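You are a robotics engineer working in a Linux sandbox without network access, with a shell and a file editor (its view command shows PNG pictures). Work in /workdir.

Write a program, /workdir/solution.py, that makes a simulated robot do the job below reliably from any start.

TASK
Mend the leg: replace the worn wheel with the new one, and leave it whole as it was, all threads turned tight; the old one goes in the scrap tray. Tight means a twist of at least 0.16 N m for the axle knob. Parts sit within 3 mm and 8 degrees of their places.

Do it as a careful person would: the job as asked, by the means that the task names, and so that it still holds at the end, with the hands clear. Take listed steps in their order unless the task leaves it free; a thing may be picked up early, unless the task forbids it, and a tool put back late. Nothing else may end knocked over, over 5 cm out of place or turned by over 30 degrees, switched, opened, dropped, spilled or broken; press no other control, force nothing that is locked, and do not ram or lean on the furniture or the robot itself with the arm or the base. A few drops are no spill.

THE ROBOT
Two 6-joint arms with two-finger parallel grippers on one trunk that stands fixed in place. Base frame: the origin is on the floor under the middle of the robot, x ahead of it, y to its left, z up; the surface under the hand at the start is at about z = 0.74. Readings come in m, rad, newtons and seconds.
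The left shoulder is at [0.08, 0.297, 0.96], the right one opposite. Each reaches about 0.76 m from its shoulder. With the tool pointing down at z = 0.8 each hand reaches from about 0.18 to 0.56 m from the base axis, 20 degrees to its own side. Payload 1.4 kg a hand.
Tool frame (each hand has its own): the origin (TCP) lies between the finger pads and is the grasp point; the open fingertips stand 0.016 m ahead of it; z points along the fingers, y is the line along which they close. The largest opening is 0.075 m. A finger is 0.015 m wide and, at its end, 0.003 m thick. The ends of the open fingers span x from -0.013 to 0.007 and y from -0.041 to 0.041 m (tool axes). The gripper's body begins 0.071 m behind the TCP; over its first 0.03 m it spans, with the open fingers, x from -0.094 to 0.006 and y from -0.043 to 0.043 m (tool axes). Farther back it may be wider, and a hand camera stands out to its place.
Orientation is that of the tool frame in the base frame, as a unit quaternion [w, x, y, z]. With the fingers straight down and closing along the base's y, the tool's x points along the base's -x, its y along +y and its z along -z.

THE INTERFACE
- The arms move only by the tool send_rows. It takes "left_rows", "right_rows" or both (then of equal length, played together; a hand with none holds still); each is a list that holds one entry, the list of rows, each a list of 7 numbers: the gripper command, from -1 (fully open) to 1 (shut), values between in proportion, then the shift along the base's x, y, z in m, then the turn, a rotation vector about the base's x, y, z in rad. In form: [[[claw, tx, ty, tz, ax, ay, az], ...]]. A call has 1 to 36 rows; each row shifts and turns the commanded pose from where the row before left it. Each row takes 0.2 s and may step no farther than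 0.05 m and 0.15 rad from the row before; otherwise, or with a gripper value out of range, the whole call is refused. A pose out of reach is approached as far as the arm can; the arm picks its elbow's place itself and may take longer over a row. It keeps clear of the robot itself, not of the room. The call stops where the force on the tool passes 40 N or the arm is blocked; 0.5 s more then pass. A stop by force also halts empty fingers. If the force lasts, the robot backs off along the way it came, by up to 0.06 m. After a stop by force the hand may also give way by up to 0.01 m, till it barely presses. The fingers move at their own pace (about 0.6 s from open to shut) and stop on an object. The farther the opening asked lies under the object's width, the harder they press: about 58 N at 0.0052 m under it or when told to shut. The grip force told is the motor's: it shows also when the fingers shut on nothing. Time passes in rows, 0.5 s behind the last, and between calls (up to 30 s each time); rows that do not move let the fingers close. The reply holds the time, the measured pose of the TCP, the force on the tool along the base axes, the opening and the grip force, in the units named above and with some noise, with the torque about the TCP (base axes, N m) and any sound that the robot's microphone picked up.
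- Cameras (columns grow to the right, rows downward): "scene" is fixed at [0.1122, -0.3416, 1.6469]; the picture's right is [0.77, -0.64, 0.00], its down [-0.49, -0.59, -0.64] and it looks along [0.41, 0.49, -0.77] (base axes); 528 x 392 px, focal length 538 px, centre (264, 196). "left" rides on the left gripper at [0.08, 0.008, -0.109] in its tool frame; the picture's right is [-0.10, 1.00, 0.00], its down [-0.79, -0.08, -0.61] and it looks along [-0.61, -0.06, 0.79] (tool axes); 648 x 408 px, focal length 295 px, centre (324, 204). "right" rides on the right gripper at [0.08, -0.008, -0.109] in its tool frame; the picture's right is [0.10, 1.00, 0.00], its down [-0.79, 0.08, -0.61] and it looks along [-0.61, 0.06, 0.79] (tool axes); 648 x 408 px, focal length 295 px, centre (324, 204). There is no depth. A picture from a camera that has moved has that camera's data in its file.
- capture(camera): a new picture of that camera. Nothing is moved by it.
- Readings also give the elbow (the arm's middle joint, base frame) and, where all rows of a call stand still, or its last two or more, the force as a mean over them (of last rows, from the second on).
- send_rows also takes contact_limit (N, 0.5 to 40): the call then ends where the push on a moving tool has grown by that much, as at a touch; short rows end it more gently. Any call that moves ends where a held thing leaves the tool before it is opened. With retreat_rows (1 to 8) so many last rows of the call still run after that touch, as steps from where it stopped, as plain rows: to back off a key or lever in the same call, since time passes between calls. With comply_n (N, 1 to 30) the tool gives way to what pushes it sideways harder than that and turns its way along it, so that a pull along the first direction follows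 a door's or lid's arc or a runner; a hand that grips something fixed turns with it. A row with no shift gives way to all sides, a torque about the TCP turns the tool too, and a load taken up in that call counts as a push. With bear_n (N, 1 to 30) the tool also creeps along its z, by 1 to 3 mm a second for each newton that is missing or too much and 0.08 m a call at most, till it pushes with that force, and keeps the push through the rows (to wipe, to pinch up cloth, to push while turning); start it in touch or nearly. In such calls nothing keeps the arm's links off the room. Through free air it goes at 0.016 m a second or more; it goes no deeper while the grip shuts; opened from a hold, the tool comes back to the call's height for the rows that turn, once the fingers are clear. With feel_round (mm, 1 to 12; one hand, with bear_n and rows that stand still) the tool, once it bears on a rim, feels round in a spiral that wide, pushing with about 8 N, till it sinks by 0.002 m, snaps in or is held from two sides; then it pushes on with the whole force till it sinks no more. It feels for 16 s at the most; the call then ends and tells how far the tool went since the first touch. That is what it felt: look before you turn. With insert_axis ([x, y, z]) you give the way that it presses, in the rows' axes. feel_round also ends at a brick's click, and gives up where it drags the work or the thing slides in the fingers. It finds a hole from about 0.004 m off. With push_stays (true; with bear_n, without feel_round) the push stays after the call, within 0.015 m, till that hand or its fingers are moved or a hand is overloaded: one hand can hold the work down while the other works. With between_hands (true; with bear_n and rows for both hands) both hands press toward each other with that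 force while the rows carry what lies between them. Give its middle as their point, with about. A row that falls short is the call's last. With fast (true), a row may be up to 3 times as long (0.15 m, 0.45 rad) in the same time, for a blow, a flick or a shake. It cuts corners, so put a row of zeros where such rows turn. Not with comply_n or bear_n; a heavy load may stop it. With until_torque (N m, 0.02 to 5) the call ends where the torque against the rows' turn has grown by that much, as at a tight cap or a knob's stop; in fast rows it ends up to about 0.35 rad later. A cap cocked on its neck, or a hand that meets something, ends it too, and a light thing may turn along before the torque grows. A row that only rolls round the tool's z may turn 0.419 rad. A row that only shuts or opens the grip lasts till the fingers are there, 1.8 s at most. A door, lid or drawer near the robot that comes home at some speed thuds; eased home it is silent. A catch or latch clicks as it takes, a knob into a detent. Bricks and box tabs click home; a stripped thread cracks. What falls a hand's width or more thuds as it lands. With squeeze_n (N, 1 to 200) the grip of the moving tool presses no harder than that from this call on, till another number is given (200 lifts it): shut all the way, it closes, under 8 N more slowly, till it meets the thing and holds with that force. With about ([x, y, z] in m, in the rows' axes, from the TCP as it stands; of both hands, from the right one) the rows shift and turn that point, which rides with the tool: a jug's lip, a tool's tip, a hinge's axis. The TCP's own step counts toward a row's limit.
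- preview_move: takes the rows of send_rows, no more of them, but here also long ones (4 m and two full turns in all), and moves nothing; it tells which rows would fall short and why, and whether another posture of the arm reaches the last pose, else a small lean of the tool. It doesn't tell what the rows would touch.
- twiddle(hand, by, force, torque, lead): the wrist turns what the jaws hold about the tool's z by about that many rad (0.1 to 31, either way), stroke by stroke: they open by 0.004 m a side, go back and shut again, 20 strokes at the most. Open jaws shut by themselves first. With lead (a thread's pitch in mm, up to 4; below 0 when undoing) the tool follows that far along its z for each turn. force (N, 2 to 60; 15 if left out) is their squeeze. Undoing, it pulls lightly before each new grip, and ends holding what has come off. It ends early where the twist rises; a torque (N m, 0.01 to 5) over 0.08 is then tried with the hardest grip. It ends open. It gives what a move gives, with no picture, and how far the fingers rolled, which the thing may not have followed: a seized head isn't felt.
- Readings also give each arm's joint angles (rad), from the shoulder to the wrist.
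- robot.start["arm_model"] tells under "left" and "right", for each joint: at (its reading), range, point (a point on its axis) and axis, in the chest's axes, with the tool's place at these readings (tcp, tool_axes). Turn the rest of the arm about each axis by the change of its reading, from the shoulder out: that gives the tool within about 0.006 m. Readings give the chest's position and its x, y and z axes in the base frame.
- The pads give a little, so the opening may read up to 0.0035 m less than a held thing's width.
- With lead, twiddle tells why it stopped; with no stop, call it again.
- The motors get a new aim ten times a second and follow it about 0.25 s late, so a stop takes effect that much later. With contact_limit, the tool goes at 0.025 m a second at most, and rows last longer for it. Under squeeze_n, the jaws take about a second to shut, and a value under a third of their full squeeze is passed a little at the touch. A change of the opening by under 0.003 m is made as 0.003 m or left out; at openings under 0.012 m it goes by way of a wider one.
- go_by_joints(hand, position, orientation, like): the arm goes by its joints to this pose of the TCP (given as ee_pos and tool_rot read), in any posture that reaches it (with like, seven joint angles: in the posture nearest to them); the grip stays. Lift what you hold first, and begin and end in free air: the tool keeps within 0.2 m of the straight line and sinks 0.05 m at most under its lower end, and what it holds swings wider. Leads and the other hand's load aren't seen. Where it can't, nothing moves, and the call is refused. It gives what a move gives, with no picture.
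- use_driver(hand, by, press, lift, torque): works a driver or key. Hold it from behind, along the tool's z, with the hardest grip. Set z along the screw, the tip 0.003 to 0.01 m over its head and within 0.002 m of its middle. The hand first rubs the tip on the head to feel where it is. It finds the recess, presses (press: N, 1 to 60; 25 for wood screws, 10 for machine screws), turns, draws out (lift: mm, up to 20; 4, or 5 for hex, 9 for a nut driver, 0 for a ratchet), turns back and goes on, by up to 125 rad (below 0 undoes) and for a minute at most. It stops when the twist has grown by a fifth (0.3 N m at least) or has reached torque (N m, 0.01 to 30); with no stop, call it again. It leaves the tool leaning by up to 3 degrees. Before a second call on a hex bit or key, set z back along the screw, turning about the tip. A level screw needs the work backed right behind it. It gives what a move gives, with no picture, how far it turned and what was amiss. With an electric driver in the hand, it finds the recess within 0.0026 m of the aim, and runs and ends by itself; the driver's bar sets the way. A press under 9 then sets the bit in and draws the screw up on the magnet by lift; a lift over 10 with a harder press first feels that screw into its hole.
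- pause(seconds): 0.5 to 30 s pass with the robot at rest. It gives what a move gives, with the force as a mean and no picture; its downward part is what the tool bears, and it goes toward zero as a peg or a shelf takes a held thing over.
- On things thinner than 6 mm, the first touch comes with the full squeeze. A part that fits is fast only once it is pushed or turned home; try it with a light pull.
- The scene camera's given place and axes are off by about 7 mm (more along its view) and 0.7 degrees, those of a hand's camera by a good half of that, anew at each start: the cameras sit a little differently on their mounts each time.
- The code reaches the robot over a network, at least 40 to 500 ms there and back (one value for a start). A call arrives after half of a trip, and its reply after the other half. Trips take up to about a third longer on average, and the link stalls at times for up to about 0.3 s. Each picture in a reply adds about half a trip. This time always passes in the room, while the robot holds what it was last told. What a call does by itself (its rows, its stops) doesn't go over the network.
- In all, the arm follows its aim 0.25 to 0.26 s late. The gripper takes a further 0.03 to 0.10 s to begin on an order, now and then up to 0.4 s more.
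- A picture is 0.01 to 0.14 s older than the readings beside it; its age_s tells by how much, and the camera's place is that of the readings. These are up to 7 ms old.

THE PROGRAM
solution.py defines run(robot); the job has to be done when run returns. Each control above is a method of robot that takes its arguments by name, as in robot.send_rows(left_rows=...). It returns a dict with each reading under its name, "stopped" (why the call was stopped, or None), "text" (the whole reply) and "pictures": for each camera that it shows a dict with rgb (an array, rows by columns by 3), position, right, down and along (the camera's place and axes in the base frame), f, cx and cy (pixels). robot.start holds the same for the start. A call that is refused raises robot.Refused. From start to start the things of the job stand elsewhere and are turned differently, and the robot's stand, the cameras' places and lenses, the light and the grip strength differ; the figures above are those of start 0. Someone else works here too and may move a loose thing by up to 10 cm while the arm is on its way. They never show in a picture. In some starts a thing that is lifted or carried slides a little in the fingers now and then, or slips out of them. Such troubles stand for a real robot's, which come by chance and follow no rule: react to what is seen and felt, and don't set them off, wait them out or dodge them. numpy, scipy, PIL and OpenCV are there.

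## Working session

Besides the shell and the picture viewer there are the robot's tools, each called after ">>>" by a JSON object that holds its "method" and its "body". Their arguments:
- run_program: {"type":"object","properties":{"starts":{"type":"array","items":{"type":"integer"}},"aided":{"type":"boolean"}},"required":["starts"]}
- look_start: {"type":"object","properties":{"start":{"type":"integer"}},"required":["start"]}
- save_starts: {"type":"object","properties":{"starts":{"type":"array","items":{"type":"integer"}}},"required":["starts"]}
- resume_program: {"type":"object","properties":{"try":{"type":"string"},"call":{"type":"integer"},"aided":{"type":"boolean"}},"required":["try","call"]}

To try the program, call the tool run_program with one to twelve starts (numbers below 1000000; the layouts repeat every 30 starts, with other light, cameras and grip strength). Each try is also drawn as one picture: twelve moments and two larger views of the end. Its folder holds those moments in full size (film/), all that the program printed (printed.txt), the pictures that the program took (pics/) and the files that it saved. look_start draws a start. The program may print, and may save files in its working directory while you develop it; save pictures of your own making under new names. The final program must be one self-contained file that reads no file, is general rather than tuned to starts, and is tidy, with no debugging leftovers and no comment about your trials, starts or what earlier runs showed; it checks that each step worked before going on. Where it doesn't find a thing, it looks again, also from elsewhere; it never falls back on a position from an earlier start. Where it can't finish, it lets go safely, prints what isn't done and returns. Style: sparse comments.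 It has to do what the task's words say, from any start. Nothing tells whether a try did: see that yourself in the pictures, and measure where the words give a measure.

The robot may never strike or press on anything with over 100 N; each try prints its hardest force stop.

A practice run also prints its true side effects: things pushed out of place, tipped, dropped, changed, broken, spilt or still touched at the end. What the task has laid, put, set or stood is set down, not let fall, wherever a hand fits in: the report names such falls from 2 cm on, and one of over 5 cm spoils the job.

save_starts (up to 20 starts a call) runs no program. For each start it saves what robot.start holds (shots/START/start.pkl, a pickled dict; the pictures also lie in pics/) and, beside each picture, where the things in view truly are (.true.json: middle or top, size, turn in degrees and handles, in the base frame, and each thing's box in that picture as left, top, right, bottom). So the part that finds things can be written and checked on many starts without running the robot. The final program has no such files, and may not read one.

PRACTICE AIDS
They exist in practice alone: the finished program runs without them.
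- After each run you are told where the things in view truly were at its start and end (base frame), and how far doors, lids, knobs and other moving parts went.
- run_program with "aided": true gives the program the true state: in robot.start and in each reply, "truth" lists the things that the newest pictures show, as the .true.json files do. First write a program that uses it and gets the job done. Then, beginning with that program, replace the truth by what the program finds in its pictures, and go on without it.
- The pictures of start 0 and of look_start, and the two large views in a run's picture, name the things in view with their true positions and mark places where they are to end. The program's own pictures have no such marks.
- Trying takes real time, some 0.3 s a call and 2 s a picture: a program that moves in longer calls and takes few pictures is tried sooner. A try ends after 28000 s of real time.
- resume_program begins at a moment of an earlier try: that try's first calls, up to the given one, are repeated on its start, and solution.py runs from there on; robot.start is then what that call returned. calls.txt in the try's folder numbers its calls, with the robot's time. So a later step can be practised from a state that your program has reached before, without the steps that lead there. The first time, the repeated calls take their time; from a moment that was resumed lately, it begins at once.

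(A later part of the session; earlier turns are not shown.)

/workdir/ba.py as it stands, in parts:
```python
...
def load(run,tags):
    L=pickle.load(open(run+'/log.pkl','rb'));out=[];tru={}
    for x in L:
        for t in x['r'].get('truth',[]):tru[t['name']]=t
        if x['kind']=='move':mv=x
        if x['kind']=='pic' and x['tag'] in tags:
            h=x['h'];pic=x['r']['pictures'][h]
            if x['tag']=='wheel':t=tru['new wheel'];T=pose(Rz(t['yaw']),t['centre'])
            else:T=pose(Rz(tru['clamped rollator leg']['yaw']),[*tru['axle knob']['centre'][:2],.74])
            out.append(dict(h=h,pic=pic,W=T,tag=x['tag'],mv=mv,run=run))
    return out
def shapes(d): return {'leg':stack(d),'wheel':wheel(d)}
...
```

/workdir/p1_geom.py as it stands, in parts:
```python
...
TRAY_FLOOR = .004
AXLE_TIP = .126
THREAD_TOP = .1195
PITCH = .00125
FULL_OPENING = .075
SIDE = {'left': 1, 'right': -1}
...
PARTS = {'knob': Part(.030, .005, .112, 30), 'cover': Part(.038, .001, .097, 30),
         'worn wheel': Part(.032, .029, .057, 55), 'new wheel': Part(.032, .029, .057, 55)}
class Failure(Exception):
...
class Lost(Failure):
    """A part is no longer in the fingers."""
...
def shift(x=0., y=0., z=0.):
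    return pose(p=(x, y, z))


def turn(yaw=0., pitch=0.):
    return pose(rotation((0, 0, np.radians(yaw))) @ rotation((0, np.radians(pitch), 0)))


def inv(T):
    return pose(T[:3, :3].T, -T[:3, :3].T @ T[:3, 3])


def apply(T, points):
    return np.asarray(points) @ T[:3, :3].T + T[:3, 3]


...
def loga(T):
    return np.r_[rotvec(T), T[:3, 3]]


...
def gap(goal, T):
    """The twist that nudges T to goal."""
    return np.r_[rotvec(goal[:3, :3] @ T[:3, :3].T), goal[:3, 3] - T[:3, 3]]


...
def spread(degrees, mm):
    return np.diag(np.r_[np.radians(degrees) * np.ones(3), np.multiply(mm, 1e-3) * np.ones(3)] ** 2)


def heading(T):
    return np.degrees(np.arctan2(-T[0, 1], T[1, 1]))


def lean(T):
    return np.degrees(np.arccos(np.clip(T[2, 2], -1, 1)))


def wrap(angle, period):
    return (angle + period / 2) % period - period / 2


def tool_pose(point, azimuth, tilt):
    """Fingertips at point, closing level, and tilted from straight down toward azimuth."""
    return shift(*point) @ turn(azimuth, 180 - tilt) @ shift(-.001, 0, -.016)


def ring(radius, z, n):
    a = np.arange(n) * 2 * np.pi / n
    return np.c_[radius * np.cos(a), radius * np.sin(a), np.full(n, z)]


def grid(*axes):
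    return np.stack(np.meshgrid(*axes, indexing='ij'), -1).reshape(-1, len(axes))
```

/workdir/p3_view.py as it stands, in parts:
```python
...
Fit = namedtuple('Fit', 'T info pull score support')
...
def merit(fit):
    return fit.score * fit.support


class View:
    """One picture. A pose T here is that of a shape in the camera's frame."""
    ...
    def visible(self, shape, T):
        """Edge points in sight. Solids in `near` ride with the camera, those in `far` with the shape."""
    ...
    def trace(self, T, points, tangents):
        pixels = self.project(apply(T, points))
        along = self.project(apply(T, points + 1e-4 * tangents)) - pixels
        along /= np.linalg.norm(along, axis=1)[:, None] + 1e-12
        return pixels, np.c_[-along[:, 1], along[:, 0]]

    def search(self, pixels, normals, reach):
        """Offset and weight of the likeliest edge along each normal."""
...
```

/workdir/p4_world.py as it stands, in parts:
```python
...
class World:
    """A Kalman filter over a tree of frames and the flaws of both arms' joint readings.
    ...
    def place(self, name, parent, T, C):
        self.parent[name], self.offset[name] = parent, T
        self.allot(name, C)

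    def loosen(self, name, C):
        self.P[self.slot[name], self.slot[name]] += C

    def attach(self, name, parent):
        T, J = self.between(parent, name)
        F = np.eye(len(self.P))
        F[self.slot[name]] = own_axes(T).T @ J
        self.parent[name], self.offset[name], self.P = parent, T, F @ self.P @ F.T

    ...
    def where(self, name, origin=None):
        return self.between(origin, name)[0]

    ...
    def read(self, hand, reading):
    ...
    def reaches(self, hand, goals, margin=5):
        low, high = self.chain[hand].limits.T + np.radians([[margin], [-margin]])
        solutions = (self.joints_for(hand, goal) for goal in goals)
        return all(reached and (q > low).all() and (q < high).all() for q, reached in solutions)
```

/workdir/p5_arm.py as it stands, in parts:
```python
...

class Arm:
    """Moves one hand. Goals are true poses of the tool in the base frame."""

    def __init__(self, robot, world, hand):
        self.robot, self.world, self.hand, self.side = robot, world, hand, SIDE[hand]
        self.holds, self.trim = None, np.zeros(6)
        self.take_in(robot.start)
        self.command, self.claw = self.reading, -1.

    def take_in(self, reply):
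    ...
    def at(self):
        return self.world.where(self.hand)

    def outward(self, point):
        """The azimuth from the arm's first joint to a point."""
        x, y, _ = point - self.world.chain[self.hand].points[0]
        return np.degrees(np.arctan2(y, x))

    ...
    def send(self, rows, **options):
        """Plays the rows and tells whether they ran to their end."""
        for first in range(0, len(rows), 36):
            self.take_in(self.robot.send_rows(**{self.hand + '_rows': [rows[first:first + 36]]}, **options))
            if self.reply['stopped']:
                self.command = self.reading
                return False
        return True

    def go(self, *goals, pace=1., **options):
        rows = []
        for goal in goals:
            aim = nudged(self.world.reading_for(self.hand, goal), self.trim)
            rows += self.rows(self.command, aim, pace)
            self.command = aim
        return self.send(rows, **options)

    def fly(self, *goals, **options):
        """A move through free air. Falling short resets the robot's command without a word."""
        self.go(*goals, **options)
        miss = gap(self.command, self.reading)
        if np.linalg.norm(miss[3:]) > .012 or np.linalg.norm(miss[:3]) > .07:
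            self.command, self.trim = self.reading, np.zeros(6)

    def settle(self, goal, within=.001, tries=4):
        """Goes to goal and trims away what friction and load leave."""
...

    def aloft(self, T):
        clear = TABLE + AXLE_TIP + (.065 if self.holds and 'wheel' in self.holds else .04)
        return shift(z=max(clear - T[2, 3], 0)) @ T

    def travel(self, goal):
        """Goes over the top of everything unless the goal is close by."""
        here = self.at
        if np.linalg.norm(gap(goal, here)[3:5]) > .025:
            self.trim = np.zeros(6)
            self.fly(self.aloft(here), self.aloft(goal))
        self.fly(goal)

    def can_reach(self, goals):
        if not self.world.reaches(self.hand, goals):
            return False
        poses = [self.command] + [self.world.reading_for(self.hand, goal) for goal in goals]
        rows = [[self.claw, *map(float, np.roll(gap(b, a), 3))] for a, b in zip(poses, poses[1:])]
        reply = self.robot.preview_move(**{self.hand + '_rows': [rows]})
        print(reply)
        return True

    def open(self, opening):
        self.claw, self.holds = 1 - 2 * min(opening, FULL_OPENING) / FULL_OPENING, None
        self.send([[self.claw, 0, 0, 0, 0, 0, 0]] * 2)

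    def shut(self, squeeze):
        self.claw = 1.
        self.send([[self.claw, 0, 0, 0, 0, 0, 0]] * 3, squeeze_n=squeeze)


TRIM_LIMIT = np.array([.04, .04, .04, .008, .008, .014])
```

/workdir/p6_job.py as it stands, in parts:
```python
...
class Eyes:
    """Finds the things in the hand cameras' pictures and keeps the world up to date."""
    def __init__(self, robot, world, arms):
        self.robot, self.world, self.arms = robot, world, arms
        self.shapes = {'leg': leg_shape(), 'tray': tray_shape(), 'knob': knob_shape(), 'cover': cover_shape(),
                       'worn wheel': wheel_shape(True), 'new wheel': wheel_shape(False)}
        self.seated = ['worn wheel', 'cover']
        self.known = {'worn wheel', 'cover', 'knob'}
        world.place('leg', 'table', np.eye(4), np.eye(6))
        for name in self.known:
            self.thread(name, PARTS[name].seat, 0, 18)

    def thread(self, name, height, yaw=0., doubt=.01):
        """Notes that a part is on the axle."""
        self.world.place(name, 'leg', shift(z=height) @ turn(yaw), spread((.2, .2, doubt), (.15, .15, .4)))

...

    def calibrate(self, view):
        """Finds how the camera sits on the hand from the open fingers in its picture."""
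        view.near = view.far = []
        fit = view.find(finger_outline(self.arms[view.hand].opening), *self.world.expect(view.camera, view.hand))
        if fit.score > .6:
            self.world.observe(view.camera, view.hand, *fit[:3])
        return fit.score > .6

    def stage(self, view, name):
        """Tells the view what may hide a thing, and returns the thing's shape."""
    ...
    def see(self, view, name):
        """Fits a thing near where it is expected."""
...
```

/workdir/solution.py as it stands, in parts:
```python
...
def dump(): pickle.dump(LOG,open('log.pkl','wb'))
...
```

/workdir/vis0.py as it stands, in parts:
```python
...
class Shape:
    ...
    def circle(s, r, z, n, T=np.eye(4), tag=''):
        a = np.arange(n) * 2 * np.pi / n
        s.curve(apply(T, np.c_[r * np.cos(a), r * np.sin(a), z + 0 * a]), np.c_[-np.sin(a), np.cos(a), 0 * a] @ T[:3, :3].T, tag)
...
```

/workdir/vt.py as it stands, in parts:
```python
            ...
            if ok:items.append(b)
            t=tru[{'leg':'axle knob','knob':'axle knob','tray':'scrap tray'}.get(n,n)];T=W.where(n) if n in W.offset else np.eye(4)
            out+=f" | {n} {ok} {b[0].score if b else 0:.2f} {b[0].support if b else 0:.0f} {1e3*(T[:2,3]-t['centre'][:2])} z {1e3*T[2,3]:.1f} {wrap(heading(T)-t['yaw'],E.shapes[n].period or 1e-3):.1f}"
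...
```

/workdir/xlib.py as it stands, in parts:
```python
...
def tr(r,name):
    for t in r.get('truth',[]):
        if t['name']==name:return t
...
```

```bash
cd /workdir; mv p6_job.py p6_eyes.py
cat > p7_job.py <<'EOF'
# ---------------------------------------------------------------- the job

LOOKOUTS = [((.30, .25, 1.), -10, 15), ((.36, .30, 1.), 15, 10), ((.33, .16, 1.), -25, 10), ((.40, .25, 1.), 0, 0)]
STROKE = 120
TIGHT = .25


class Job:
    def __init__(self, robot):
        self.world = World(robot.start)
        self.arms = {hand: Arm(robot, self.world, hand) for hand in SIDE}
        self.eyes = Eyes(robot, self.world, self.arms)
        self.tilts = {}

    def on_axle(self, height):
        return apply(self.world.where('leg'), (0, 0, height))

    def other(self, arm):
        return next(a for a in self.arms.values() if a is not arm)

    def withdraw(self, arm, lookout=0):
        (x, y, z), azimuth, tilt = LOOKOUTS[lookout]
        arm.travel(tool_pose((x, y * arm.side, z), azimuth * arm.side, tilt))

    def locate(self, arm, name):
        for lookout in range(len(LOOKOUTS)):
            self.withdraw(arm, lookout)
            view = self.eyes.look(arm)
            if self.eyes.see(view, name) or self.eyes.spot(view, name):
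                return
        raise Failure(f'the {name} is not to be seen')

    def survey(self):
        for arm in self.arms.values():
            arm.open(FULL_OPENING)
            for lookout in range(len(LOOKOUTS)):
                self.withdraw(arm, lookout)
                if self.eyes.calibrate(self.eyes.look(arm)):
                    break
        for hand, name in (('left', 'leg'), ('right', 'leg'), ('left', 'new wheel'), ('right', 'tray')):
            self.locate(self.arms[hand], name)

    def least_tilt(self, arm, points, swings=(0,)):
        for tilt in range(8, 48, 2):
            if self.world.reaches(arm.hand, [tool_pose(p, arm.outward(p) + s, tilt) for p in points for s in swings]):
                return tilt
        raise Failure(f'the {arm.hand} arm cannot reach its work')

    def grip_pose(self, arm, name, swing=0.):
        T, tilt = self.world.where(name), self.tilts[name]
        point = apply(T, (0, 0, PARTS[name].low + .006 * np.sin(np.radians(tilt))))
        azimuth = arm.outward(point) + swing
        if name == 'knob':
            azimuth += wrap(heading(T) - azimuth, 60)
        return tool_pose(point, azimuth, tilt)

    def carry_pose(self, arm, point, azimuth=None):
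        """The tool's pose that holds its part upright, with the underside at point."""
        grip = inv(self.world.offset[arm.holds])
        azimuth = arm.outward(point) if azimuth is None else azimuth
        return shift(*point) @ turn(azimuth - heading(grip)) @ grip

    def check(self, arm, *names):
        view = self.eyes.look(arm)
        return all([self.eyes.see(view, name) for name in names])

    def approach(self, arm, name, swing=0.):
        """Brings the open fingers round a part, with a look at each stage."""
        seated = self.world.parent[name] == 'leg'
        names = ('leg', name) if seated else (name,)
        arm.open(PARTS[name].width + .022)
        for height in (.07, .03, 0):
            for _ in range(4):
                goal = shift(z=height) @ self.grip_pose(arm, name, swing)
                arm.travel(goal)
                arm.settle(goal, .003 if height else .001)
                if not self.check(arm, *names) and height:
                    self.locate(arm, names[0])
                    break
                if np.linalg.norm(gap(shift(z=height) @ self.grip_pose(arm, name, swing), arm.at)[3:]) < (.005 if height else .0015):
                    break

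    def clasp(self, arm, name):
        arm.shut(PARTS[name].squeeze)
        if abs(arm.opening - PARTS[name].width) > .004:
            raise Lost(name)

    def take_over(self, arm, name):
        """Notes that the part now rides with the hand."""
        arm.holds = name
        self.eyes.seated = [part for part in self.eyes.seated if part != name]
        self.world.attach(name, arm.hand)
        self.world.loosen(name, spread((3, 3, 3), (1, 2, 1)))

    def pull_off(self, arm, name):
        rise = AXLE_TIP + .012 - self.world.where(name, 'leg')[2, 3]
        self.take_over(arm, name)
        goal = shift(z=rise) @ arm.at
        for _ in range(4):
            if arm.go(goal, contact_limit=10):
                return self.check(arm, name)
        raise Failure(f'the {name} sticks on the axle')

    def take(self, arm, name):
        self.approach(arm, name)
        self.clasp(arm, name)
        if self.world.parent[name] == 'leg':
            self.pull_off(arm, name)
        else:
            self.take_over(arm, name)
            arm.fly(shift(z=.03) @ arm.at)
            self.check(arm, name)

    def free_spot(self, arm, name):
        """A place on the table where neither the part nor the hand comes near anything."""
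        crowd = [apply(self.world.where(other), self.eyes.shapes[other].points)
                 for other in self.eyes.known if other != name]
        crowd = np.concatenate(crowd + [self.on_axle(0) + ring(.07, 0, 24)])[:, :2]
        spots = grid(np.arange(.28, .49, .02), np.arange(-.04, .37, .02) * arm.side, [self.on_axle(0)[2]])

        def room(spot):
            back = apply(turn(arm.outward(spot)), (-1, 0, 0))[:2]
            clear = min(np.linalg.norm(crowd - spot[:2] - k * back, axis=1).min() for k in (0, .05, .1))
            return min(clear, .1) - .1 * np.linalg.norm(spot[:2] - (.4, .15 * arm.side))
        for spot in sorted(spots, key=room, reverse=True)[:60]:
            if arm.can_reach([self.carry_pose(arm, spot + (0, 0, z)) for z in (.14, -.015)]):
                return spot
        raise Failure(f'there is no room for the {name}')

    def let_go(self, arm):
        name = arm.holds
        arm.open(PARTS[name].width + .022)
        arm.fly(shift(z=.045) @ arm.at)

    def set_down(self, arm, point, support='table'):
        name = arm.holds
        arm.travel(self.carry_pose(arm, point + (0, 0, .035)))
        self.check(arm, name)
        arm.settle(self.carry_pose(arm, point + (0, 0, .008)), .002)
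        arm.sink(self.carry_pose(arm, point), .02)
        T = self.world.where(name, support)
        self.world.place(name, support, shift(*T[:2, 3], TRAY_FLOOR * (support == 'tray')) @ turn(heading(T)),
                         spread((.1, .1, 10), (3, 3, .2)))
        self.let_go(arm)
        self.check(arm, name)

    def watch(self, arm):
        """Brings a hand's camera to where it sees the axle from its own side."""
        tip = self.on_axle(AXLE_TIP)
        for swing, distance in ((-35, .17), (-20, .19), (0, .22)):
            azimuth = arm.outward(tip) + swing * arm.side
            goal = tool_pose(tip + apply(turn(azimuth), (-distance, 0, .09)), azimuth, 35)
            if self.world.reaches(arm.hand, [goal]):
                return arm.travel(goal)

    def mount(self, arm, rest, swing=0.):
        """Slides the held part down the axle till it comes to rest at about that height."""
        name, helper = arm.holds, self.other(arm)

        def over(height):
            point = self.on_axle(height)
            return self.carry_pose(arm, point, arm.outward(point) + swing)
        arm.travel(over(AXLE_TIP + .025))
        self.watch(helper)
        for attempt in range(8):
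            for height in (.014, .006, .006)[attempt > 0:]:
                for eye in (arm, helper):
                    self.check(eye, 'leg', name)
                arm.settle(over(AXLE_TIP + height), .0005, 5)
            short = arm.sink(over(rest), .003, AXLE_TIP - rest - .004)
            for eye in (arm, helper):
                self.check(eye, 'leg', name)
            if self.world.where(name, 'leg')[2, 3] < rest + .002:
                return self.withdraw(helper)
            arm.fly(over(AXLE_TIP + .008))
        raise Failure(f'the {name} does not go on the axle')

    def seat(self, arm):
        name = arm.holds
        self.mount(arm, PARTS[name].seat)
        self.eyes.thread(name, PARTS[name].seat)
        self.eyes.seated.append(name)
        self.let_go(arm)

    def arc(self, start, angle, rise=0.):
        """Poses of the tool turning about the axle."""
        axle, n = shift(*self.on_axle(0)), int(abs(angle) / 8) + 1
        return [shift(z=rise * k / n) @ axle @ turn(angle * k / n) @ inv(axle) @ start for k in range(1, n + 1)]

    def regrip(self, arm, swing):
        """Opens, swings back round the knob and takes it by two flats again."""
        arm.open(.046)
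        self.check(arm, 'leg', 'knob')
        goal = self.grip_pose(arm, 'knob', swing)
        arm.fly(*self.arc(arm.at, wrap(heading(goal) - heading(arm.at), 360))[:-1], goal)
        arm.settle(goal, .0015)
        self.clasp(arm, 'knob')

    def twist(self, arm, angle, push=0., **options):
        """Turns the held knob and tells whether it went all the way."""
        before = arm.at
        poses = self.arc(shift(z=-push) @ before, angle, PITCH * angle / 360)
        done = arm.go(*poses, **options)
        turned, T = wrap(heading(arm.at) - heading(before), 360), self.world.offset['knob']
        self.world.offset['knob'] = shift(z=PITCH * turned / 360) @ T @ turn(turned)
        self.world.loosen('knob', spread((.01, .01, 4), (.01, .01, .1)))
        return done

    def stroke_start(self, arm, sense):
        return -sense * STROKE / 2

    def unscrew(self, arm):
        self.approach(arm, 'knob', -STROKE / 2)
        self.clasp(arm, 'knob')
        for _ in range(30):
            self.twist(arm, STROKE)
            if self.world.offset['knob'][2, 3] > THREAD_TOP - .001:
                here = arm.at
                arm.go(shift(z=.012) @ here, pace=.2)
                if arm.at[2, 3] - here[2, 3] > .0055:
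                    self.world.offset['knob'] = shift(z=arm.at[2, 3] - here[2, 3]) @ self.world.offset['knob']
                    return self.pull_off(arm, 'knob')
                arm.go(here)
            self.regrip(arm, -STROKE / 2)
        raise Failure('the knob does not come off')

    def screw_on(self, arm):
        self.mount(arm, THREAD_TOP, STROKE / 2)
        T = self.world.where('knob', 'leg')
        self.eyes.thread('knob', THREAD_TOP, heading(T), 3)
        for _ in range(30):
            if not self.twist(arm, -STROKE, .004, until_torque=TIGHT):
                break
            self.regrip(arm, STROKE / 2)
        arm.holds = 'knob'
        self.let_go(arm)

    def perform(self):
        left, right = self.arms['left'], self.arms['right']
        self.survey()
        near = left if self.on_axle(0)[1] > 0 else right
        for name in ('knob', 'cover'):
            self.tilts[name] = self.least_tilt(near, [self.on_axle(z) for z in (.095, .16)],
                                               (-75, 0, 75) if name == 'knob' else (0,))
        self.unscrew(near)
        self.set_down(near, self.free_spot(near, 'knob'))
        self.take(near, 'cover')
        self.set_down(near, self.free_spot(near, 'cover'))
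        self.withdraw(near)
        tray = apply(self.world.where('tray'), (0, 0, TRAY_FLOOR))
        self.tilts['worn wheel'] = self.least_tilt(right, [self.on_axle(.08), self.on_axle(.19), tray + (0, 0, .02)])
        self.take(right, 'worn wheel')
        self.set_down(right, tray, 'tray')
        self.withdraw(right)
        wheel = self.world.where('new wheel')[:3, 3]
        self.tilts['new wheel'] = self.least_tilt(left, [self.on_axle(.08), self.on_axle(.19), wheel + (0, 0, .02)])
        self.take(left, 'new wheel')
        self.seat(left)
        self.withdraw(left)
        self.take(near, 'cover')
        self.seat(near)
        self.take(near, 'knob')
        self.screw_on(near)
        self.withdraw(near)


def run(robot):
    Job(robot).perform()
EOF
python - <<'EOF'
s=open('p5_arm.py').read()
s=s.replace('''    def aloft(self, T):''','''    def sink(self, goal, beyond, steer=0.):
        """Lowers the tool till something bears it up, or it is `beyond` under goal. Steers while `steer` above."""
        height = aim = self.at[2, 3] - goal[2, 3]
        while height - aim < BEARING and height > -beyond:
            aim -= .003 if height > steer else min(max(height / 2, .003), .008)
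            self.go(shift(z=aim) @ goal)
            miss = gap(goal, self.at)
            height = -miss[5]
            if height > steer:
                self.trim[:5] += .5 * miss[:5]
        self.go(shift(z=height - .001) @ goal)
        return height

    def aloft(self, T):''')
s=s.replace("TRIM_LIMIT = np.array([.04, .04, .04, .008, .008, .014])\n\n\n","")
s=s.replace("class Arm:\n","TRIM_LIMIT = np.array([.04, .04, .04, .008, .008, .014])\nBEARING = .007\n\n\nclass Arm:\n")
s=s.rstrip('\n')+'\n\n\n'
open('p5_arm.py','w').write(s)
EOF
cat > dev.py <<'EOF'


# ================================================================ DEV HOOKS
import pickle, sys, time, traceback, functools, os
np.set_printoptions(suppress=True, linewidth=220, precision=1, sign=' ')
REPLAY = None   # (folder, calls)
LOG, TRUTH, OUT, DEPTH, FITS = [], {}, [], [0], []
NAMES = {'leg': 'clamped rollator leg', 'knob': 'axle knob', 'cover': 'hub cover', 'tray': 'scrap tray'}
HALF = {'knob': .0095, 'cover': .0075, 'worn wheel': .02, 'new wheel': .02}
def say(*a): OUT.append(f'{len(LOG):3d} ' + ' ' * DEPTH[0] + ' '.join(map(str, a)))
class Done(BaseException): pass
class Logged:
    def __init__(s, robot):
        s.robot, s.Refused, s.old = robot, robot.Refused, []
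        s.start = robot.start
        if REPLAY:
            d = pickle.load(open(f'/workdir/runs/{REPLAY[0]}/log.pkl', 'rb')); s.start, s.old = d['start'], d['log'][:REPLAY[1]]
        s.note(s.start)
    def note(s, r):
        for t in r.get('truth', []): TRUTH[t['name']] = dict(t, call=len(LOG))
    def __getattr__(s, name):
        def call(**k):
            if len(LOG) < len(s.old):
                x = s.old[len(LOG)]
                assert x[0] == name and set(x[1]) == set(k), ('replay differs', len(LOG), x[0], name, list(x[1]), list(k))
                r = x[2]
            else:
                r = getattr(s.robot, name)(**k)
            LOG.append((name, k, r)); s.note(r)
            if name == 'send_rows':
                extra = [l for l in r['text'].split('\n') if l[:4] not in ('left', 'righ', 'time', 'ches')]
                if extra: say('  >>', extra)
            return r
        return call
def traced(cls, name, after=None):
    f = getattr(cls, name)
    @functools.wraps(f)
    def g(self, *a, **k):
        if after is None:
            say(name, *[x.hand if isinstance(x, Arm) else np.round(x, 3).tolist() if isinstance(x, (np.ndarray, float)) else x for x in a], k or ''); DEPTH[0] += 1
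        try: r = f(self, *a, **k)
        finally: DEPTH[0] -= after is None
        if after: after(self, r, *a, **k)
        return r
    setattr(cls, name, g)
def after_send(arm, r, rows, **k):
    m = gap(arm.reading, arm.command); h = arm.hand; R = arm.reply
    say(f"  {h[0]} t{R['time_s']:.0f} n{len(rows)} at", np.round(1e3 * arm.at[:3, 3], 1), f'az{heading(arm.at):.1f} lag', 1e3 * m[3:], np.degrees(m[:3]), 'trim', 1e3 * arm.trim[3:], 'f', R[h + '_force'], R[h + '_moment'], f'w{1e3 * arm.opening:.1f}', '' if r else 'STOP', k or '')
_find = View.find
def find(s, sh, T0, C0):
    f = _find(s, sh, T0, C0); FITS.append((f, sh, list(s.near), list(s.far), T0)); return f
View.find = find
def after_see(eyes, r, view, name):
    W = eyes.world; b = max(FITS, key=lambda x: merit(x[0]), default=None); t = TRUTH.get(NAMES.get(name, name)); s = ''
    if b:
        s = f'{b[0].score:.2f}/{b[0].support:.0f}'
        if b[0].T is not None and len(FITS) == 1: d = loga(inv(b[4]) @ b[0].T); s += f' innov {1e3 * d[3:]} {np.degrees(d[:3])}'
        view.items = getattr(view, 'items', []) + [(b[0] if r else Fit(b[4], 0, 0, 0, 0), *b[1:4])]
        if view not in VIEWS: VIEWS.append(view); view.call = len(LOG)
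    if name in W.offset and r:
        T = W.where(name)
        if name in HALF and 'leg' in eyes.known:
            L = W.where(name, 'leg'); s += f' | in leg {1e3 * L[:3, 3]} lean {lean(L):.1f} yaw {heading(L):.1f}'
            if W.parent[name] in SIDE: s += f' inhand {1e3 * W.offset[name][:3, 3]}'
        if t: s += f" | true {np.round(1e3 * np.subtract(t['centre'], (0, 0, HALF.get(name, 0))))} tilt {t['tilt']} yaw {t['yaw']} est {1e3 * T[:3, 3]} {heading(T):.1f}"
    say('  see' if r else '  MISS', view.hand[0], name, s); FITS.clear()
VIEWS = []
def after_cal(eyes, r, view): say('  cal', view.hand, r, f'{FITS[-1][0].score:.2f}'); FITS.clear()
def draw(v, items, k=1, g=.7):
    im = cv2.resize(((np.clip(v.rgb[:, :, ::-1], 0, 255) / 255.) ** g * 255).astype(np.uint8), None, fx=k, fy=k, interpolation=cv2.INTER_CUBIC)
    for f, sh, near, far in items:
        v.near, v.far = near, far; P, D = v.visible(sh, f.T)
        if not len(P): continue
        uv, n = v.trace(f.T, P, D); off, w = v.search(uv, n, 1.5)
        for p, o, ww in zip(uv, off, w):
            cv2.circle(im, tuple(np.round(((p + .5) * k - .5) * 16).astype(int)), 8 + 4 * k, (0, 255, 0) if ww > .3 and abs(o) < .7 else (255, 0, 255), -1, cv2.LINE_AA, 4)
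    return im
def flush_views():
    for v in VIEWS: cv2.imwrite(f'o{v.call:03d}.jpg', draw(v, v.items, 2), [cv2.IMWRITE_JPEG_QUALITY, 85])
    VIEWS.clear()
_look = Eyes.look
def look(s, arm): flush_views(); return _look(s, arm)
Eyes.look = look
traced(Arm, 'send', after_send); traced(Eyes, 'see', after_see); traced(Eyes, 'spot', after_see); traced(Eyes, 'calibrate', after_cal)
for n, f in list(vars(Job).items()):
    if callable(f) and n not in 'on_axle other grip_pose carry_pose check arc __init__ perform stroke_start'.split(): traced(Job, n)
traced(Arm, 'sink')
if os.path.exists('/workdir/extra.py'): exec(open('/workdir/extra.py').read())
_run = run
def run(robot):
    r = Logged(robot)
    try: _run(r)
    except Done: say('DONE (dev stop)')
    except Exception: say(traceback.format_exc()); print(traceback.format_exc()[-600:])
    flush_views()
    pickle.dump(dict(start=r.start, log=LOG), open('log.pkl', 'wb')); open('trace.txt', 'w').write('\n'.join(OUT) + '\n')
    print('calls', len(LOG), 'pics', sum(x[0] == 'capture' for x in LOG), 'misses', sum('MISS' in l for l in OUT))
EOF
cat > mk.sh <<'EOF'
#!/bin/bash
# ./mk.sh            -> final solution.py ; ./mk.sh dev [folder calls] -> with hooks
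cd /workdir
cat p1_geom.py p2_shapes.py p3_view.py p4_world.py p5_arm.py p6_eyes.py p7_job.py > solution.py
if [ "$1" = dev ]; then
  if [ -n "$2" ]; then sed "s/^REPLAY = None/REPLAY = ('$2', $3)/" dev.py >> solution.py; else cat dev.py >> solution.py; fi
fi
python -m py_compile solution.py && wc -l solution.py
EOF
chmod +x mk.sh; sed -i "s/        print(reply)/        say(reply)/" p5_arm.py; ./mk.sh dev
```

```text
1209 solution.py
```

>>> {"method": "run_program", "body": {"starts": [4], "aided": true}}

```text
start 4: the program ran to its end; ended at 787 s after 599 calls; force stops 0; side effects: none; picture: runs/011_start4/film.png
truly, at the start (base frame, m): clamped rollator leg middle [0.43, 0.009, 0.803], turned -111.0 degrees; new wheel middle [0.511, 0.272, 0.76], turned -104.0 degrees; hub cover middle [0.406, -0.054, 0.844], turned -111.0 degrees; axle knob middle [0.406, -0.054, 0.862], turned -111.0 degrees; worn wheel middle [0.406, -0.054, 0.817], turned -111.0 degrees; leg scrap top [0.479, -0.248, 0.744], turned -101.0 degrees; scrap tray middle [0.479, -0.248, 0.754], turned -101.0 degrees
truly, at the end (base frame, m): clamped rollator leg middle [0.43, 0.009, 0.803], turned -111.0 degrees; new wheel middle [0.406, -0.054, 0.817], turned -145.0 degrees; hub cover middle [0.406, -0.054, 0.844], turned -109.0 degrees; axle knob middle [0.406, -0.054, 0.862], turned -14.0 degrees; worn wheel middle [0.476, -0.251, 0.764], turned -141.0 degrees; leg scrap top [0.479, -0.248, 0.744], turned -101.0 degrees; scrap tray middle [0.479, -0.248, 0.754], turned -101.0 degrees
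calls 599 pics 101 misses 3
```

View /workdir/runs/011_start4/film.png

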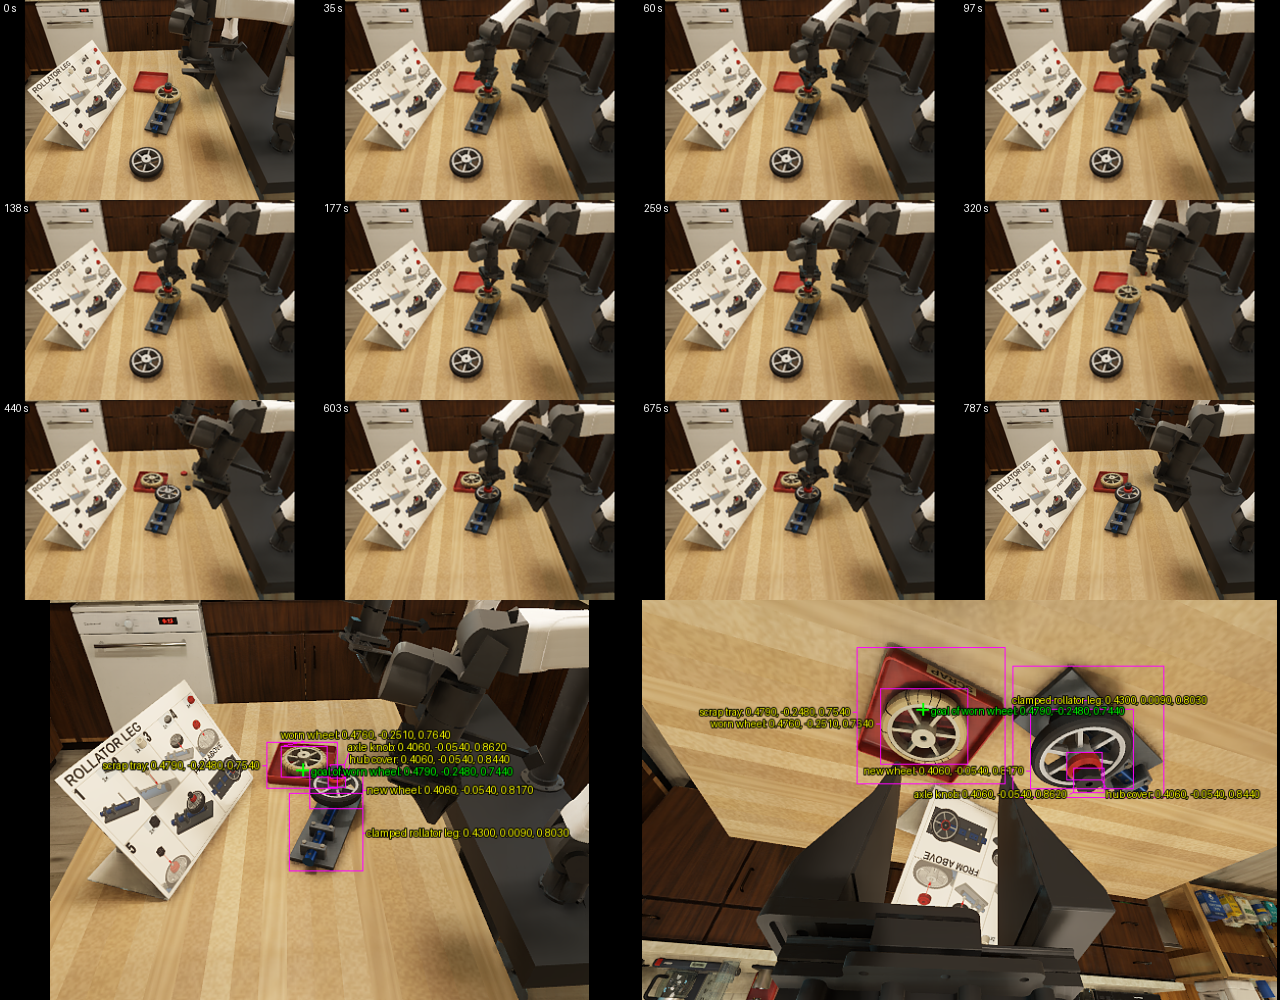

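```bash
cd /workdir; wc runs/011_start4/trace.txt; head -90 runs/011_start4/trace.txt | cut -c1-230
```

```text
   860  22451 117094 runs/011_start4/trace.txt
  0 survey 
  1    l t1 n2 at [  299.7   147.6  1027.4] az0.2 lag [ 0.  -0.1  0. ] [ 0.  0.  0.] trim [ 0.  0.  0.] f [-0.9, -0.4, 1.0] [0.02, 0.01, -0.02] w74.9  
  1  withdraw left 0 
  2     l t2 n4 at [  294.7   247.7  1015.6] az-10.2 lag [-2.1 -2.4 -0.1] [ 0.4 -0.1 -0.1] trim [ 0.  0.  0.] f [2.6, -0.9, 1.2] [0.02, 0.02, 0.02] w74.9  
  3     l t3 n1 at [  294.9   248.6  1015.6] az-10.2 lag [-2.  -2.  -0.1] [ 0.4 -0.1 -0.2] trim [ 0.  0.  0.] f [0.1, -0.5, 0.2] [0.03, 0.0, 0.0] w74.9  
  4    cal left True 0.72
  5    r t4 n2 at [ 249.4 -110.2 1027.7] az0.0 lag [-0.1 -0.1  0. ] [-0.   0.  -0.1] trim [ 0.  0.  0.] f [0.1, 0.2, 0.8] [0.02, -0.01, 0.01] w74.9  
  5  withdraw right 0 
  6     r t6 n6 at [ 298.  -249.5 1014. ] az10.0 lag [ 1.2  0.8 -1.7] [-0.2  0.1 -0.1] trim [ 0.  0.  0.] f [0.7, -0.4, 1.0] [-0.01, -0.03, 0.0] w74.9  
  7     r t7 n1 at [ 297.6 -249.4 1014.3] az10.3 lag [ 0.7  1.2 -1.4] [-0.2 -0.   0.3] trim [ 0.  0.  0.] f [0.7, 0.5, 0.0] [-0.02, -0.02, -0.01] w74.9  
  8    cal right True 0.90
  8  locate left leg 
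  8   withdraw left 0 
  9      l t8 n1 at [  295.1   249.3  1015.7] az-10.1 lag [-1.7 -1.  -0. ] [ 0.1 -0.  -0.1] trim [ 0.  0.  0.] f [0.0, 0.3, 0.8] [0.01, 0.0, -0.01] w74.9  
 10     MISS l leg 
 10     see l leg 0.50/295 | true [ 430.    9.  803.] tilt 0 yaw -111.0 est [403.1 -53.8 739.8] -111.2
 10  locate right leg 
 10   withdraw right 0 
 11      r t13 n1 at [ 297.6 -249.9 1014.1] az10.1 lag [ 0.7  0.7 -1.6] [-0.2  0.1  0.1] trim [ 0.  0.  0.] f [0.2, 0.7, 0.1] [0.0, 0.01, 0.0] w74.9  
 12     see r leg 0.60/324 innov [-7.3 -8.5  7.1] [ 2.   0.5  5.1] | true [ 430.    9.  803.] tilt 0 yaw -111.0 est [403.8 -52.  740.3] -110.9
 12  locate left new wheel 
 12   withdraw left 0 
 13      l t14 n1 at [  295.8   249.4  1015.2] az-10.2 lag [-1.1 -1.  -0.4] [ 0.1  0.3 -0.2] trim [ 0.  0.  0.] f [-1.5, 0.0, -1.7] [0.02, -0.02, 0.05] w74.9  
 14     MISS l new wheel 
 14     see l new wheel 0.54/156 | in leg [-339.7  -19.1    0. ] lean 0.0 yaw 111.0 | true [ 511.  272.  740.] tilt 0 yaw -104.0 est [ 508.5  271.9  740.3] -0.0
 14  locate right tray 
 14   withdraw right 0 
 15      r t16 n1 at [ 296.6 -251.  1014.6] az9.6 lag [-0.4  0.2 -1.1] [-0.1  0.1 -0.3] trim [ 0.  0.  0.] f [2.1, 0.0, 1.5] [0.03, 0.03, 0.03] w74.9  
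 16     MISS r tray 
 16     see r tray 0.64/133 | true [ 479. -248.  754.] tilt 0 yaw -101.0 est [ 473.6 -247.7  740.4] 79.1
 16 least_tilt right [array([ 0.4, -0.1,  0.8]), array([ 0.4, -0.1,  0.9])] (-75, 0, 75) 
 16 least_tilt right [array([ 0.4, -0.1,  0.8]), array([ 0.4, -0.1,  0.9])] (0,) 
 16 unscrew right 
 16  approach right knob -60.0 
 17     r t18 n2 at [ 296.1 -250.5 1013.5] az9.4 lag [-0.4  0.1 -1.3] [-0.1  0.1 -0.4] trim [ 0.  0.  0.] f [0.3, 0.4, -0.6] [0.0, 0.0, -0.02] w52.0  
 18     r t21 n9 at [406.1 -53.7 943.2] az-51.4 lag [ 3.  -2.  -1.1] [-0.1 -0.1 -0.1] trim [ 0.  0.  0.] f [-3.1, -2.5, -2.1] [-0.01, -0.03, -0.01] w52.0  
 19     r t22 n1 at [405.2 -51.3 943.6] az-51.4 lag [ 2.5 -0.2 -0.6] [-0.1 -0.3 -0.2] trim [ 0.  0.  0.] f [0.6, -0.3, 1.0] [0.02, 0.01, 0.05] w52.0  
 20     r t22 n1 at [405.1 -51.2 943.6] az-51.4 lag [ 2.5 -0.2 -0.6] [-0.  -0.2 -0.2] trim [ 0.  0.  0.] f [-0.2, -0.4, 0.6] [0.01, 0.0, 0.01] w52.0  
 21     see r leg 0.63/236 innov [-1.7 -1.8 -1.5] [-0.5  0.3 -0.2] | true [ 430.    9.  803.] tilt 0 yaw -111.0 est [402.3 -52.5 740.1] -111.3
 21     see r knob 0.68/63 innov [-0.1 -0.   0.4] [-0.1 -0.  -0. ] | in leg [ -0.    0.  112.1] lean 0.0 yaw -0.0 | true [406. -54. 852.] tilt 0 yaw -111.0 est [402.5 -52.5 852.2] -111.4
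 22     r t24 n2 at [405.7 -51.  904.8] az-51.6 lag [ 3.9  0.5  0.8] [-0.2 -0.4 -0.2] trim [ 0.  0.  0.] f [2.2, 1.9, 0.2] [0.01, -0.01, 0.0] w52.0  
 23     r t25 n1 at [404.4 -51.4 903.8] az-51.6 lag [ 2.6  0.2 -0.2] [-0.4 -0.2 -0.2] trim [ 0.  0.  0.] f [2.7, 1.9, -0.2] [0.01, 0.01, -0.02] w52.0  
 24     see r leg 0.64/258 innov [-0.3 -0.7  0.2] [-0.2  0.1 -0.1] | true [ 430.    9.  803.] tilt 0 yaw -111.0 est [402.4 -52.4 740.2] -111.3
 24     see r knob 0.66/66 innov [-0.1 -0.1  0.3] [ 0.1 -0.   0.3] | in leg [ -0.    0.  112.1] lean 0.0 yaw 0.1 | true [406. -54. 852.] tilt 0 yaw -111.0 est [402.5 -52.4 852.3] -111.2
 25     r t26 n1 at [403.2 -50.3 876.2] az-51.5 lag [ 1.4  1.2  2.1] [-0.2 -0.3 -0.3] trim [ 0.  0.  0.] f [-0.4, -0.5, 1.2] [-0.04, -0.01, -0.02] w52.0  
 26     r t27 n1 at [402.3 -51.1 874.6] az-51.5 lag [ 0.6  0.4  0.5] [-0.3 -0.3 -0.4] trim [ 0.  0.  0.] f [0.7, 0.2, 1.1] [-0.01, 0.0, 0.0] w52.0  
 27     see r leg 0.62/262 innov [-0.2 -0.5 -0.3] [-0.1 -0.  -0.1] | true [ 430.    9.  803.] tilt 0 yaw -111.0 est [402.3 -52.3 740.2] -111.3
 27     see r knob 0.76/76 innov [-0.  -0.1 -0.1] [-0.1  0.1 -0. ] | in leg [ -0.    0.  112.1] lean 0.0 yaw 0.2 | true [406. -54. 852.] tilt 0 yaw -111.0 est [402.4 -52.4 852.3] -111.2
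 28     r t28 n1 at [402.  -51.5 874.7] az-51.5 lag [ 0.5 -0.2  0.6] [-0.3 -0.3 -0.3] trim [ 0.  0.  0.] f [0.9, 0.4, 0.4] [0.04, 0.01, 0.01] w52.0  
 29     r t29 n1 at [401.9 -51.5 874.6] az-51.5 lag [ 0.4 -0.   0.5] [-0.3 -0.2 -0.3] trim [ 0.  0.  0.] f [0.1, 0.0, 0.0] [-0.03, -0.04, 0.03] w52.0  
 30     see r leg 0.62/261 innov [ 0.1  0.1 -0. ] [-0.1 -0.  -0.1] | true [ 430.    9.  803.] tilt 0 yaw -111.0 est [402.3 -52.4 740.2] -111.3
 30     see r knob 0.76/77 innov [ 0. -0.  0.] [-0.1  0.  -0.1] | in leg [   0.     0.   112.1] lean 0.0 yaw 0.1 | true [406. -54. 852.] tilt 0 yaw -111.0 est [402.4 -52.4 852.3] -111.2
 30  clasp right knob 
 31     r t32 n3 at [400.6 -51.3 873.7] az-51.2 lag [-0.7 -0.2 -0.4] [-0.2  0.3 -0.1] trim [ 0.  0.  0.] f [-1.3, -1.4, 0.5] [0.12, -0.23, 0.05] w30.9  {'squeeze_n': 30}
 31  twist right 120 
 32     r t35 n16 at [401.9 -56.2 874. ] az67.9 lag [-0.5 -1.1  0.1] [ 0.  -0.  -0.8] trim [ 0.  0.  0.] f [-1.7, -1.7, 0.9] [0.08, 0.19, -0.04] w29.9  
 32  regrip right -60.0 
 33     r t37 n2 at [401.9 -56.4 875.1] az68.0 lag [-0.2 -1.6  1.2] [ 0.1  0.1 -0.8] trim [ 0.  0.  0.] f [1.5, 1.3, -0.4] [-0.04, -0.01, -0.01] w46.0  
 34     see r leg 0.63/258 innov [-3.1  1.   0.3] [-0.1  1.1  0.2] | true [ 430.    9.  803.] tilt 0 yaw -111.0 est [401.1 -53.2 740.2] -111.7
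 34     see r knob 0.72/74 innov [ 0.1 -0.2 -0. ] [ 0.2  0.1 -7.7] | in leg [   0.     0.   112.4] lean 0.0 yaw 112.4 | true [406. -54. 852.] tilt 0 yaw 0.0 est [401.2 -53.3 852.6] 0.7
 35     r t40 n9 at [399.6 -52.6 873.4] az1.1 lag [ 0.4 -0.2 -1.1] [-0.1  0.3  0.2] trim [ 0.  0.  0.] f [3.9, 1.9, 0.8] [0.01, 0.05, 0.01] w46.0  
 36     r t40 n1 at [399.4 -52.9 873. ] az1.0 lag [-0.5  0.4 -1.4] [-0.2  0.2  0.2] trim [ 0.  0.  0.] f [0.0, 0.2, 0.1] [0.02, 0.01, 0.04] w46.0  
 37     r t41 n1 at [400.5 -53.6 873.2] az0.8 lag [ 0.1  0.  -2.3] [-0.1  0.1  0.2] trim [ 0.5 -0.3  1.1] f [1.9, 0.9, -0.5] [-0.02, 0.03, -0.02] w46.0  
 37   clasp right knob 
 38      r t43 n3 at [400.3 -53.9 873.7] az0.6 lag [-0.3 -0.1 -1.8] [-0.3  0.2  0.1] trim [ 0.5 -0.3  1.1] f [0.2, 0.5, 1.0] [0.16, -0.05, 0.03] w32.0  {'squeeze_n': 30}
 38  twist right 120 
 39     r t47 n16 at [402.7 -55.  874.6] az119.6 lag [-0.7 -0.1 -0.6] [ 0.2  0.3 -0.7] trim [ 0.5 -0.3  1.1] f [3.2, 3.0, 0.1] [0.07, 0.0, -0.02] w32.0  
 39  regrip right -60.0 
 40     r t48 n2 at [401.7 -54.5 874. ] az119.7 lag [-1.7  0.5 -1.2] [ 0.3  0.2 -0.6] trim [ 0.5 -0.3  1.1] f [1.5, 0.2, 0.6] [0.02, -0.01, -0.06] w46.0  
 41     see r leg 0.67/324 innov [-1.  -0.2  0.2] [-0.2  0.1  0.2] | true [ 430.    9.  803.] tilt 0 yaw -111.0 est [401.  -53.2 740.2] -111.8
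 41     see r knob 0.70/71 innov [-0.1 -0.   0. ] [-0.  -0.  -1.4] | in leg [   0.     0.   112.8] lean 0.0 yaw -129.9 | true [406. -54. 854.] tilt 0 yaw 119.0 est [401.2 -53.3 853. ] 118.3
 42     r t52 n16 at [398.2 -51.4 874.1] az-1.2 lag [-1.3  1.2 -2. ] [ 0.1  0.2  0.4] trim [ 0.5 -0.3  1.1] f [1.2, 1.7, 0.1] [0.01, 0.03, 0.04] w46.0  
 43     r t53 n1 at [397.8 -52.6 874.8] az-1.7 lag [-2.6  1.  -1.1] [-0.1  0.2  0.2] trim [ 0.5 -0.3  1.1] f [1.6, 1.0, 0.0] [0.04, 0.03, -0.02] w46.0  
 44     r t54 n1 at [399.2 -53.3 876. ] az-1.8 lag [-2.9  0.8  0. ] [ 0.1  0.1  0.1] trim [ 2.2 -0.8  1.2] f [-1.3, -0.6, 0.1] [0.02, 0.0, 0.0] w46.0  
 44   clasp right knob 
 45      r t56 n3 at [399.9 -53.9 877.3] az-1.9 lag [-2.2  0.2  1.3] [-0.1  0.1 -0. ] trim [ 2.2 -0.8  1.2] f [-1.4, -0.5, 0.7] [0.13, -0.05, 0.02] w30.9  {'squeeze_n': 30}
 45  twist right 120 
 46     r t60 n16 at [401.1 -53.9 877.7] az117.4 lag [-4.3  2.  -1.1] [ 0.2  0.7 -0.3] trim [ 2.2 -0.8  1.2] f [-3.1, -2.3, -1.2] [0.05, 0.03, -0.04] w29.9  
 46  regrip right -60.0 
 47     r t61 n2 at [401.9 -54.2 877.9] az117.7 lag [-2.9  1.1 -0.9] [ 0.3  0.6 -0.1] trim [ 2.2 -0.8  1.2] f [0.2, -0.9, 0.5] [0.03, 0.04, -0.03] w46.0  
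 48     see r leg 0.67/326 innov [ 0.5  0.7  0.1] [-0.2  0.  -0. ] | true [ 430.    9.  803.] tilt 0 yaw -111.0 est [401.3 -53.1 740.1] -111.7
 48     see r knob 0.68/72 innov [ 0.1  0.1 -0. ] [-0.1  0.  -6.9] | in leg [   0.     0.   113.2] lean 0.0 yaw -16.8 | true [406. -54. 854.] tilt 0 yaw -129.0 est [401.5 -53.2 853.3] -128.5
 49     r t66 n16 at [400.4 -51.9 876. ] az-8.5 lag [-0.7  1.3 -0.2] [ 0.3 -0.1  0.1] trim [ 2.2 -0.8  1.2] f [1.4, 2.1, 0.9] [-0.05, -0.02, 0.01] w46.0  
 50     r t66 n1 at [401.  -53.2 875.3] az-8.5 lag [-1.4  0.7 -0.9] [ 0.1 -0.2  0.2] trim [ 2.2 -0.8  1.2] f [-3.1, -2.5, 1.0] [0.02, -0.09, 0.04] w46.0  
 50   clasp right knob 
 51      r t68 n3 at [401.2 -53.9 874.9] az-8.7 lag [-1.2  0.  -1.4] [-0.2  0.2 -0. ] trim [ 2.2 -0.8  1.2] f [0.1, 0.8, 0.6] [-0.22, -0.01, -0.06] w30.7  {'squeeze_n': 30}
 51  twist right 120 
 52     r t72 n16 at [401.5 -53.7 875.4] az110.5 lag [-3.8  1.4 -1.1] [ 0.1  0.6 -0.3] trim [ 2.2 -0.8  1.2] f [-3.3, -1.3, -0.9] [0.01, 0.08, -0.08] w30.7  
 52  regrip right -60.0 
 53     r t73 n2 at [402.3 -53.5 875.5] az110.8 lag [-2.5  1.  -0.9] [ 0.4  0.4 -0.1] trim [ 2.2 -0.8  1.2] f [-1.0, 0.5, -0.2] [0.03, 0.06, -0.03] w45.8  
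```

```bash
cd /workdir; cat > tr.py <<'EOF'
import sys,re
# tr.py run from to [width]
f=[l.rstrip() for l in open(f'runs/{sys.argv[1]}/trace.txt')];a,b=int(sys.argv[2]),int(sys.argv[3]);w=int(sys.argv[4]) if len(sys.argv)>4 else 200
for l in f:
    m=re.match(r'\s*(\d+) ',l)
    if not m or a<=int(m[1])<=b:
        l=re.sub(r'(?<=\S) +',' ',l).replace('[ ','[').replace(' ]',']').replace(', ',' ');print(l[:w])
EOF
grep -nE "^ *[0-9]+ +(pull_off|set_down|take|seat|screw_on|mount|free_spot|MISS|>>)" runs/011_start4/trace.txt | cut -c1-260 | awk '{$1=$1};1' | head -60
```

```text
15: 10 MISS l leg
24: 14 MISS l new wheel
29: 16 MISS r tray
265:168 pull_off right knob
266:168 take_over right knob
269:170 free_spot right knob
271:171 set_down right [0.28, -0.18, 0.74]
290:187 take right cover
313:204 pull_off right cover
314:204 take_over right cover
317:206 free_spot right cover
319:207 set_down right [0.28, -0.34, 0.741]
342:225 take right worn wheel
376:251 pull_off right worn wheel
377:251 take_over right worn wheel
380:253 set_down right [0.469, -0.251, 0.745] tray
406:274 take left new wheel
429:294 take_over left new wheel
432:296 seat left
433:296 mount left 0.057
499:348 take right cover
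517:363 take_over right cover
520:365 seat right
521:365 mount right 0.097
581:412 take right knob
601:429 take_over right knob
604:431 screw_on right
605:431 mount right 0.12 60.0
853:595 >> ['stopped in row 5 (right hand): the torque grew by the amount asked; the commanded pose is now the measured one']
```

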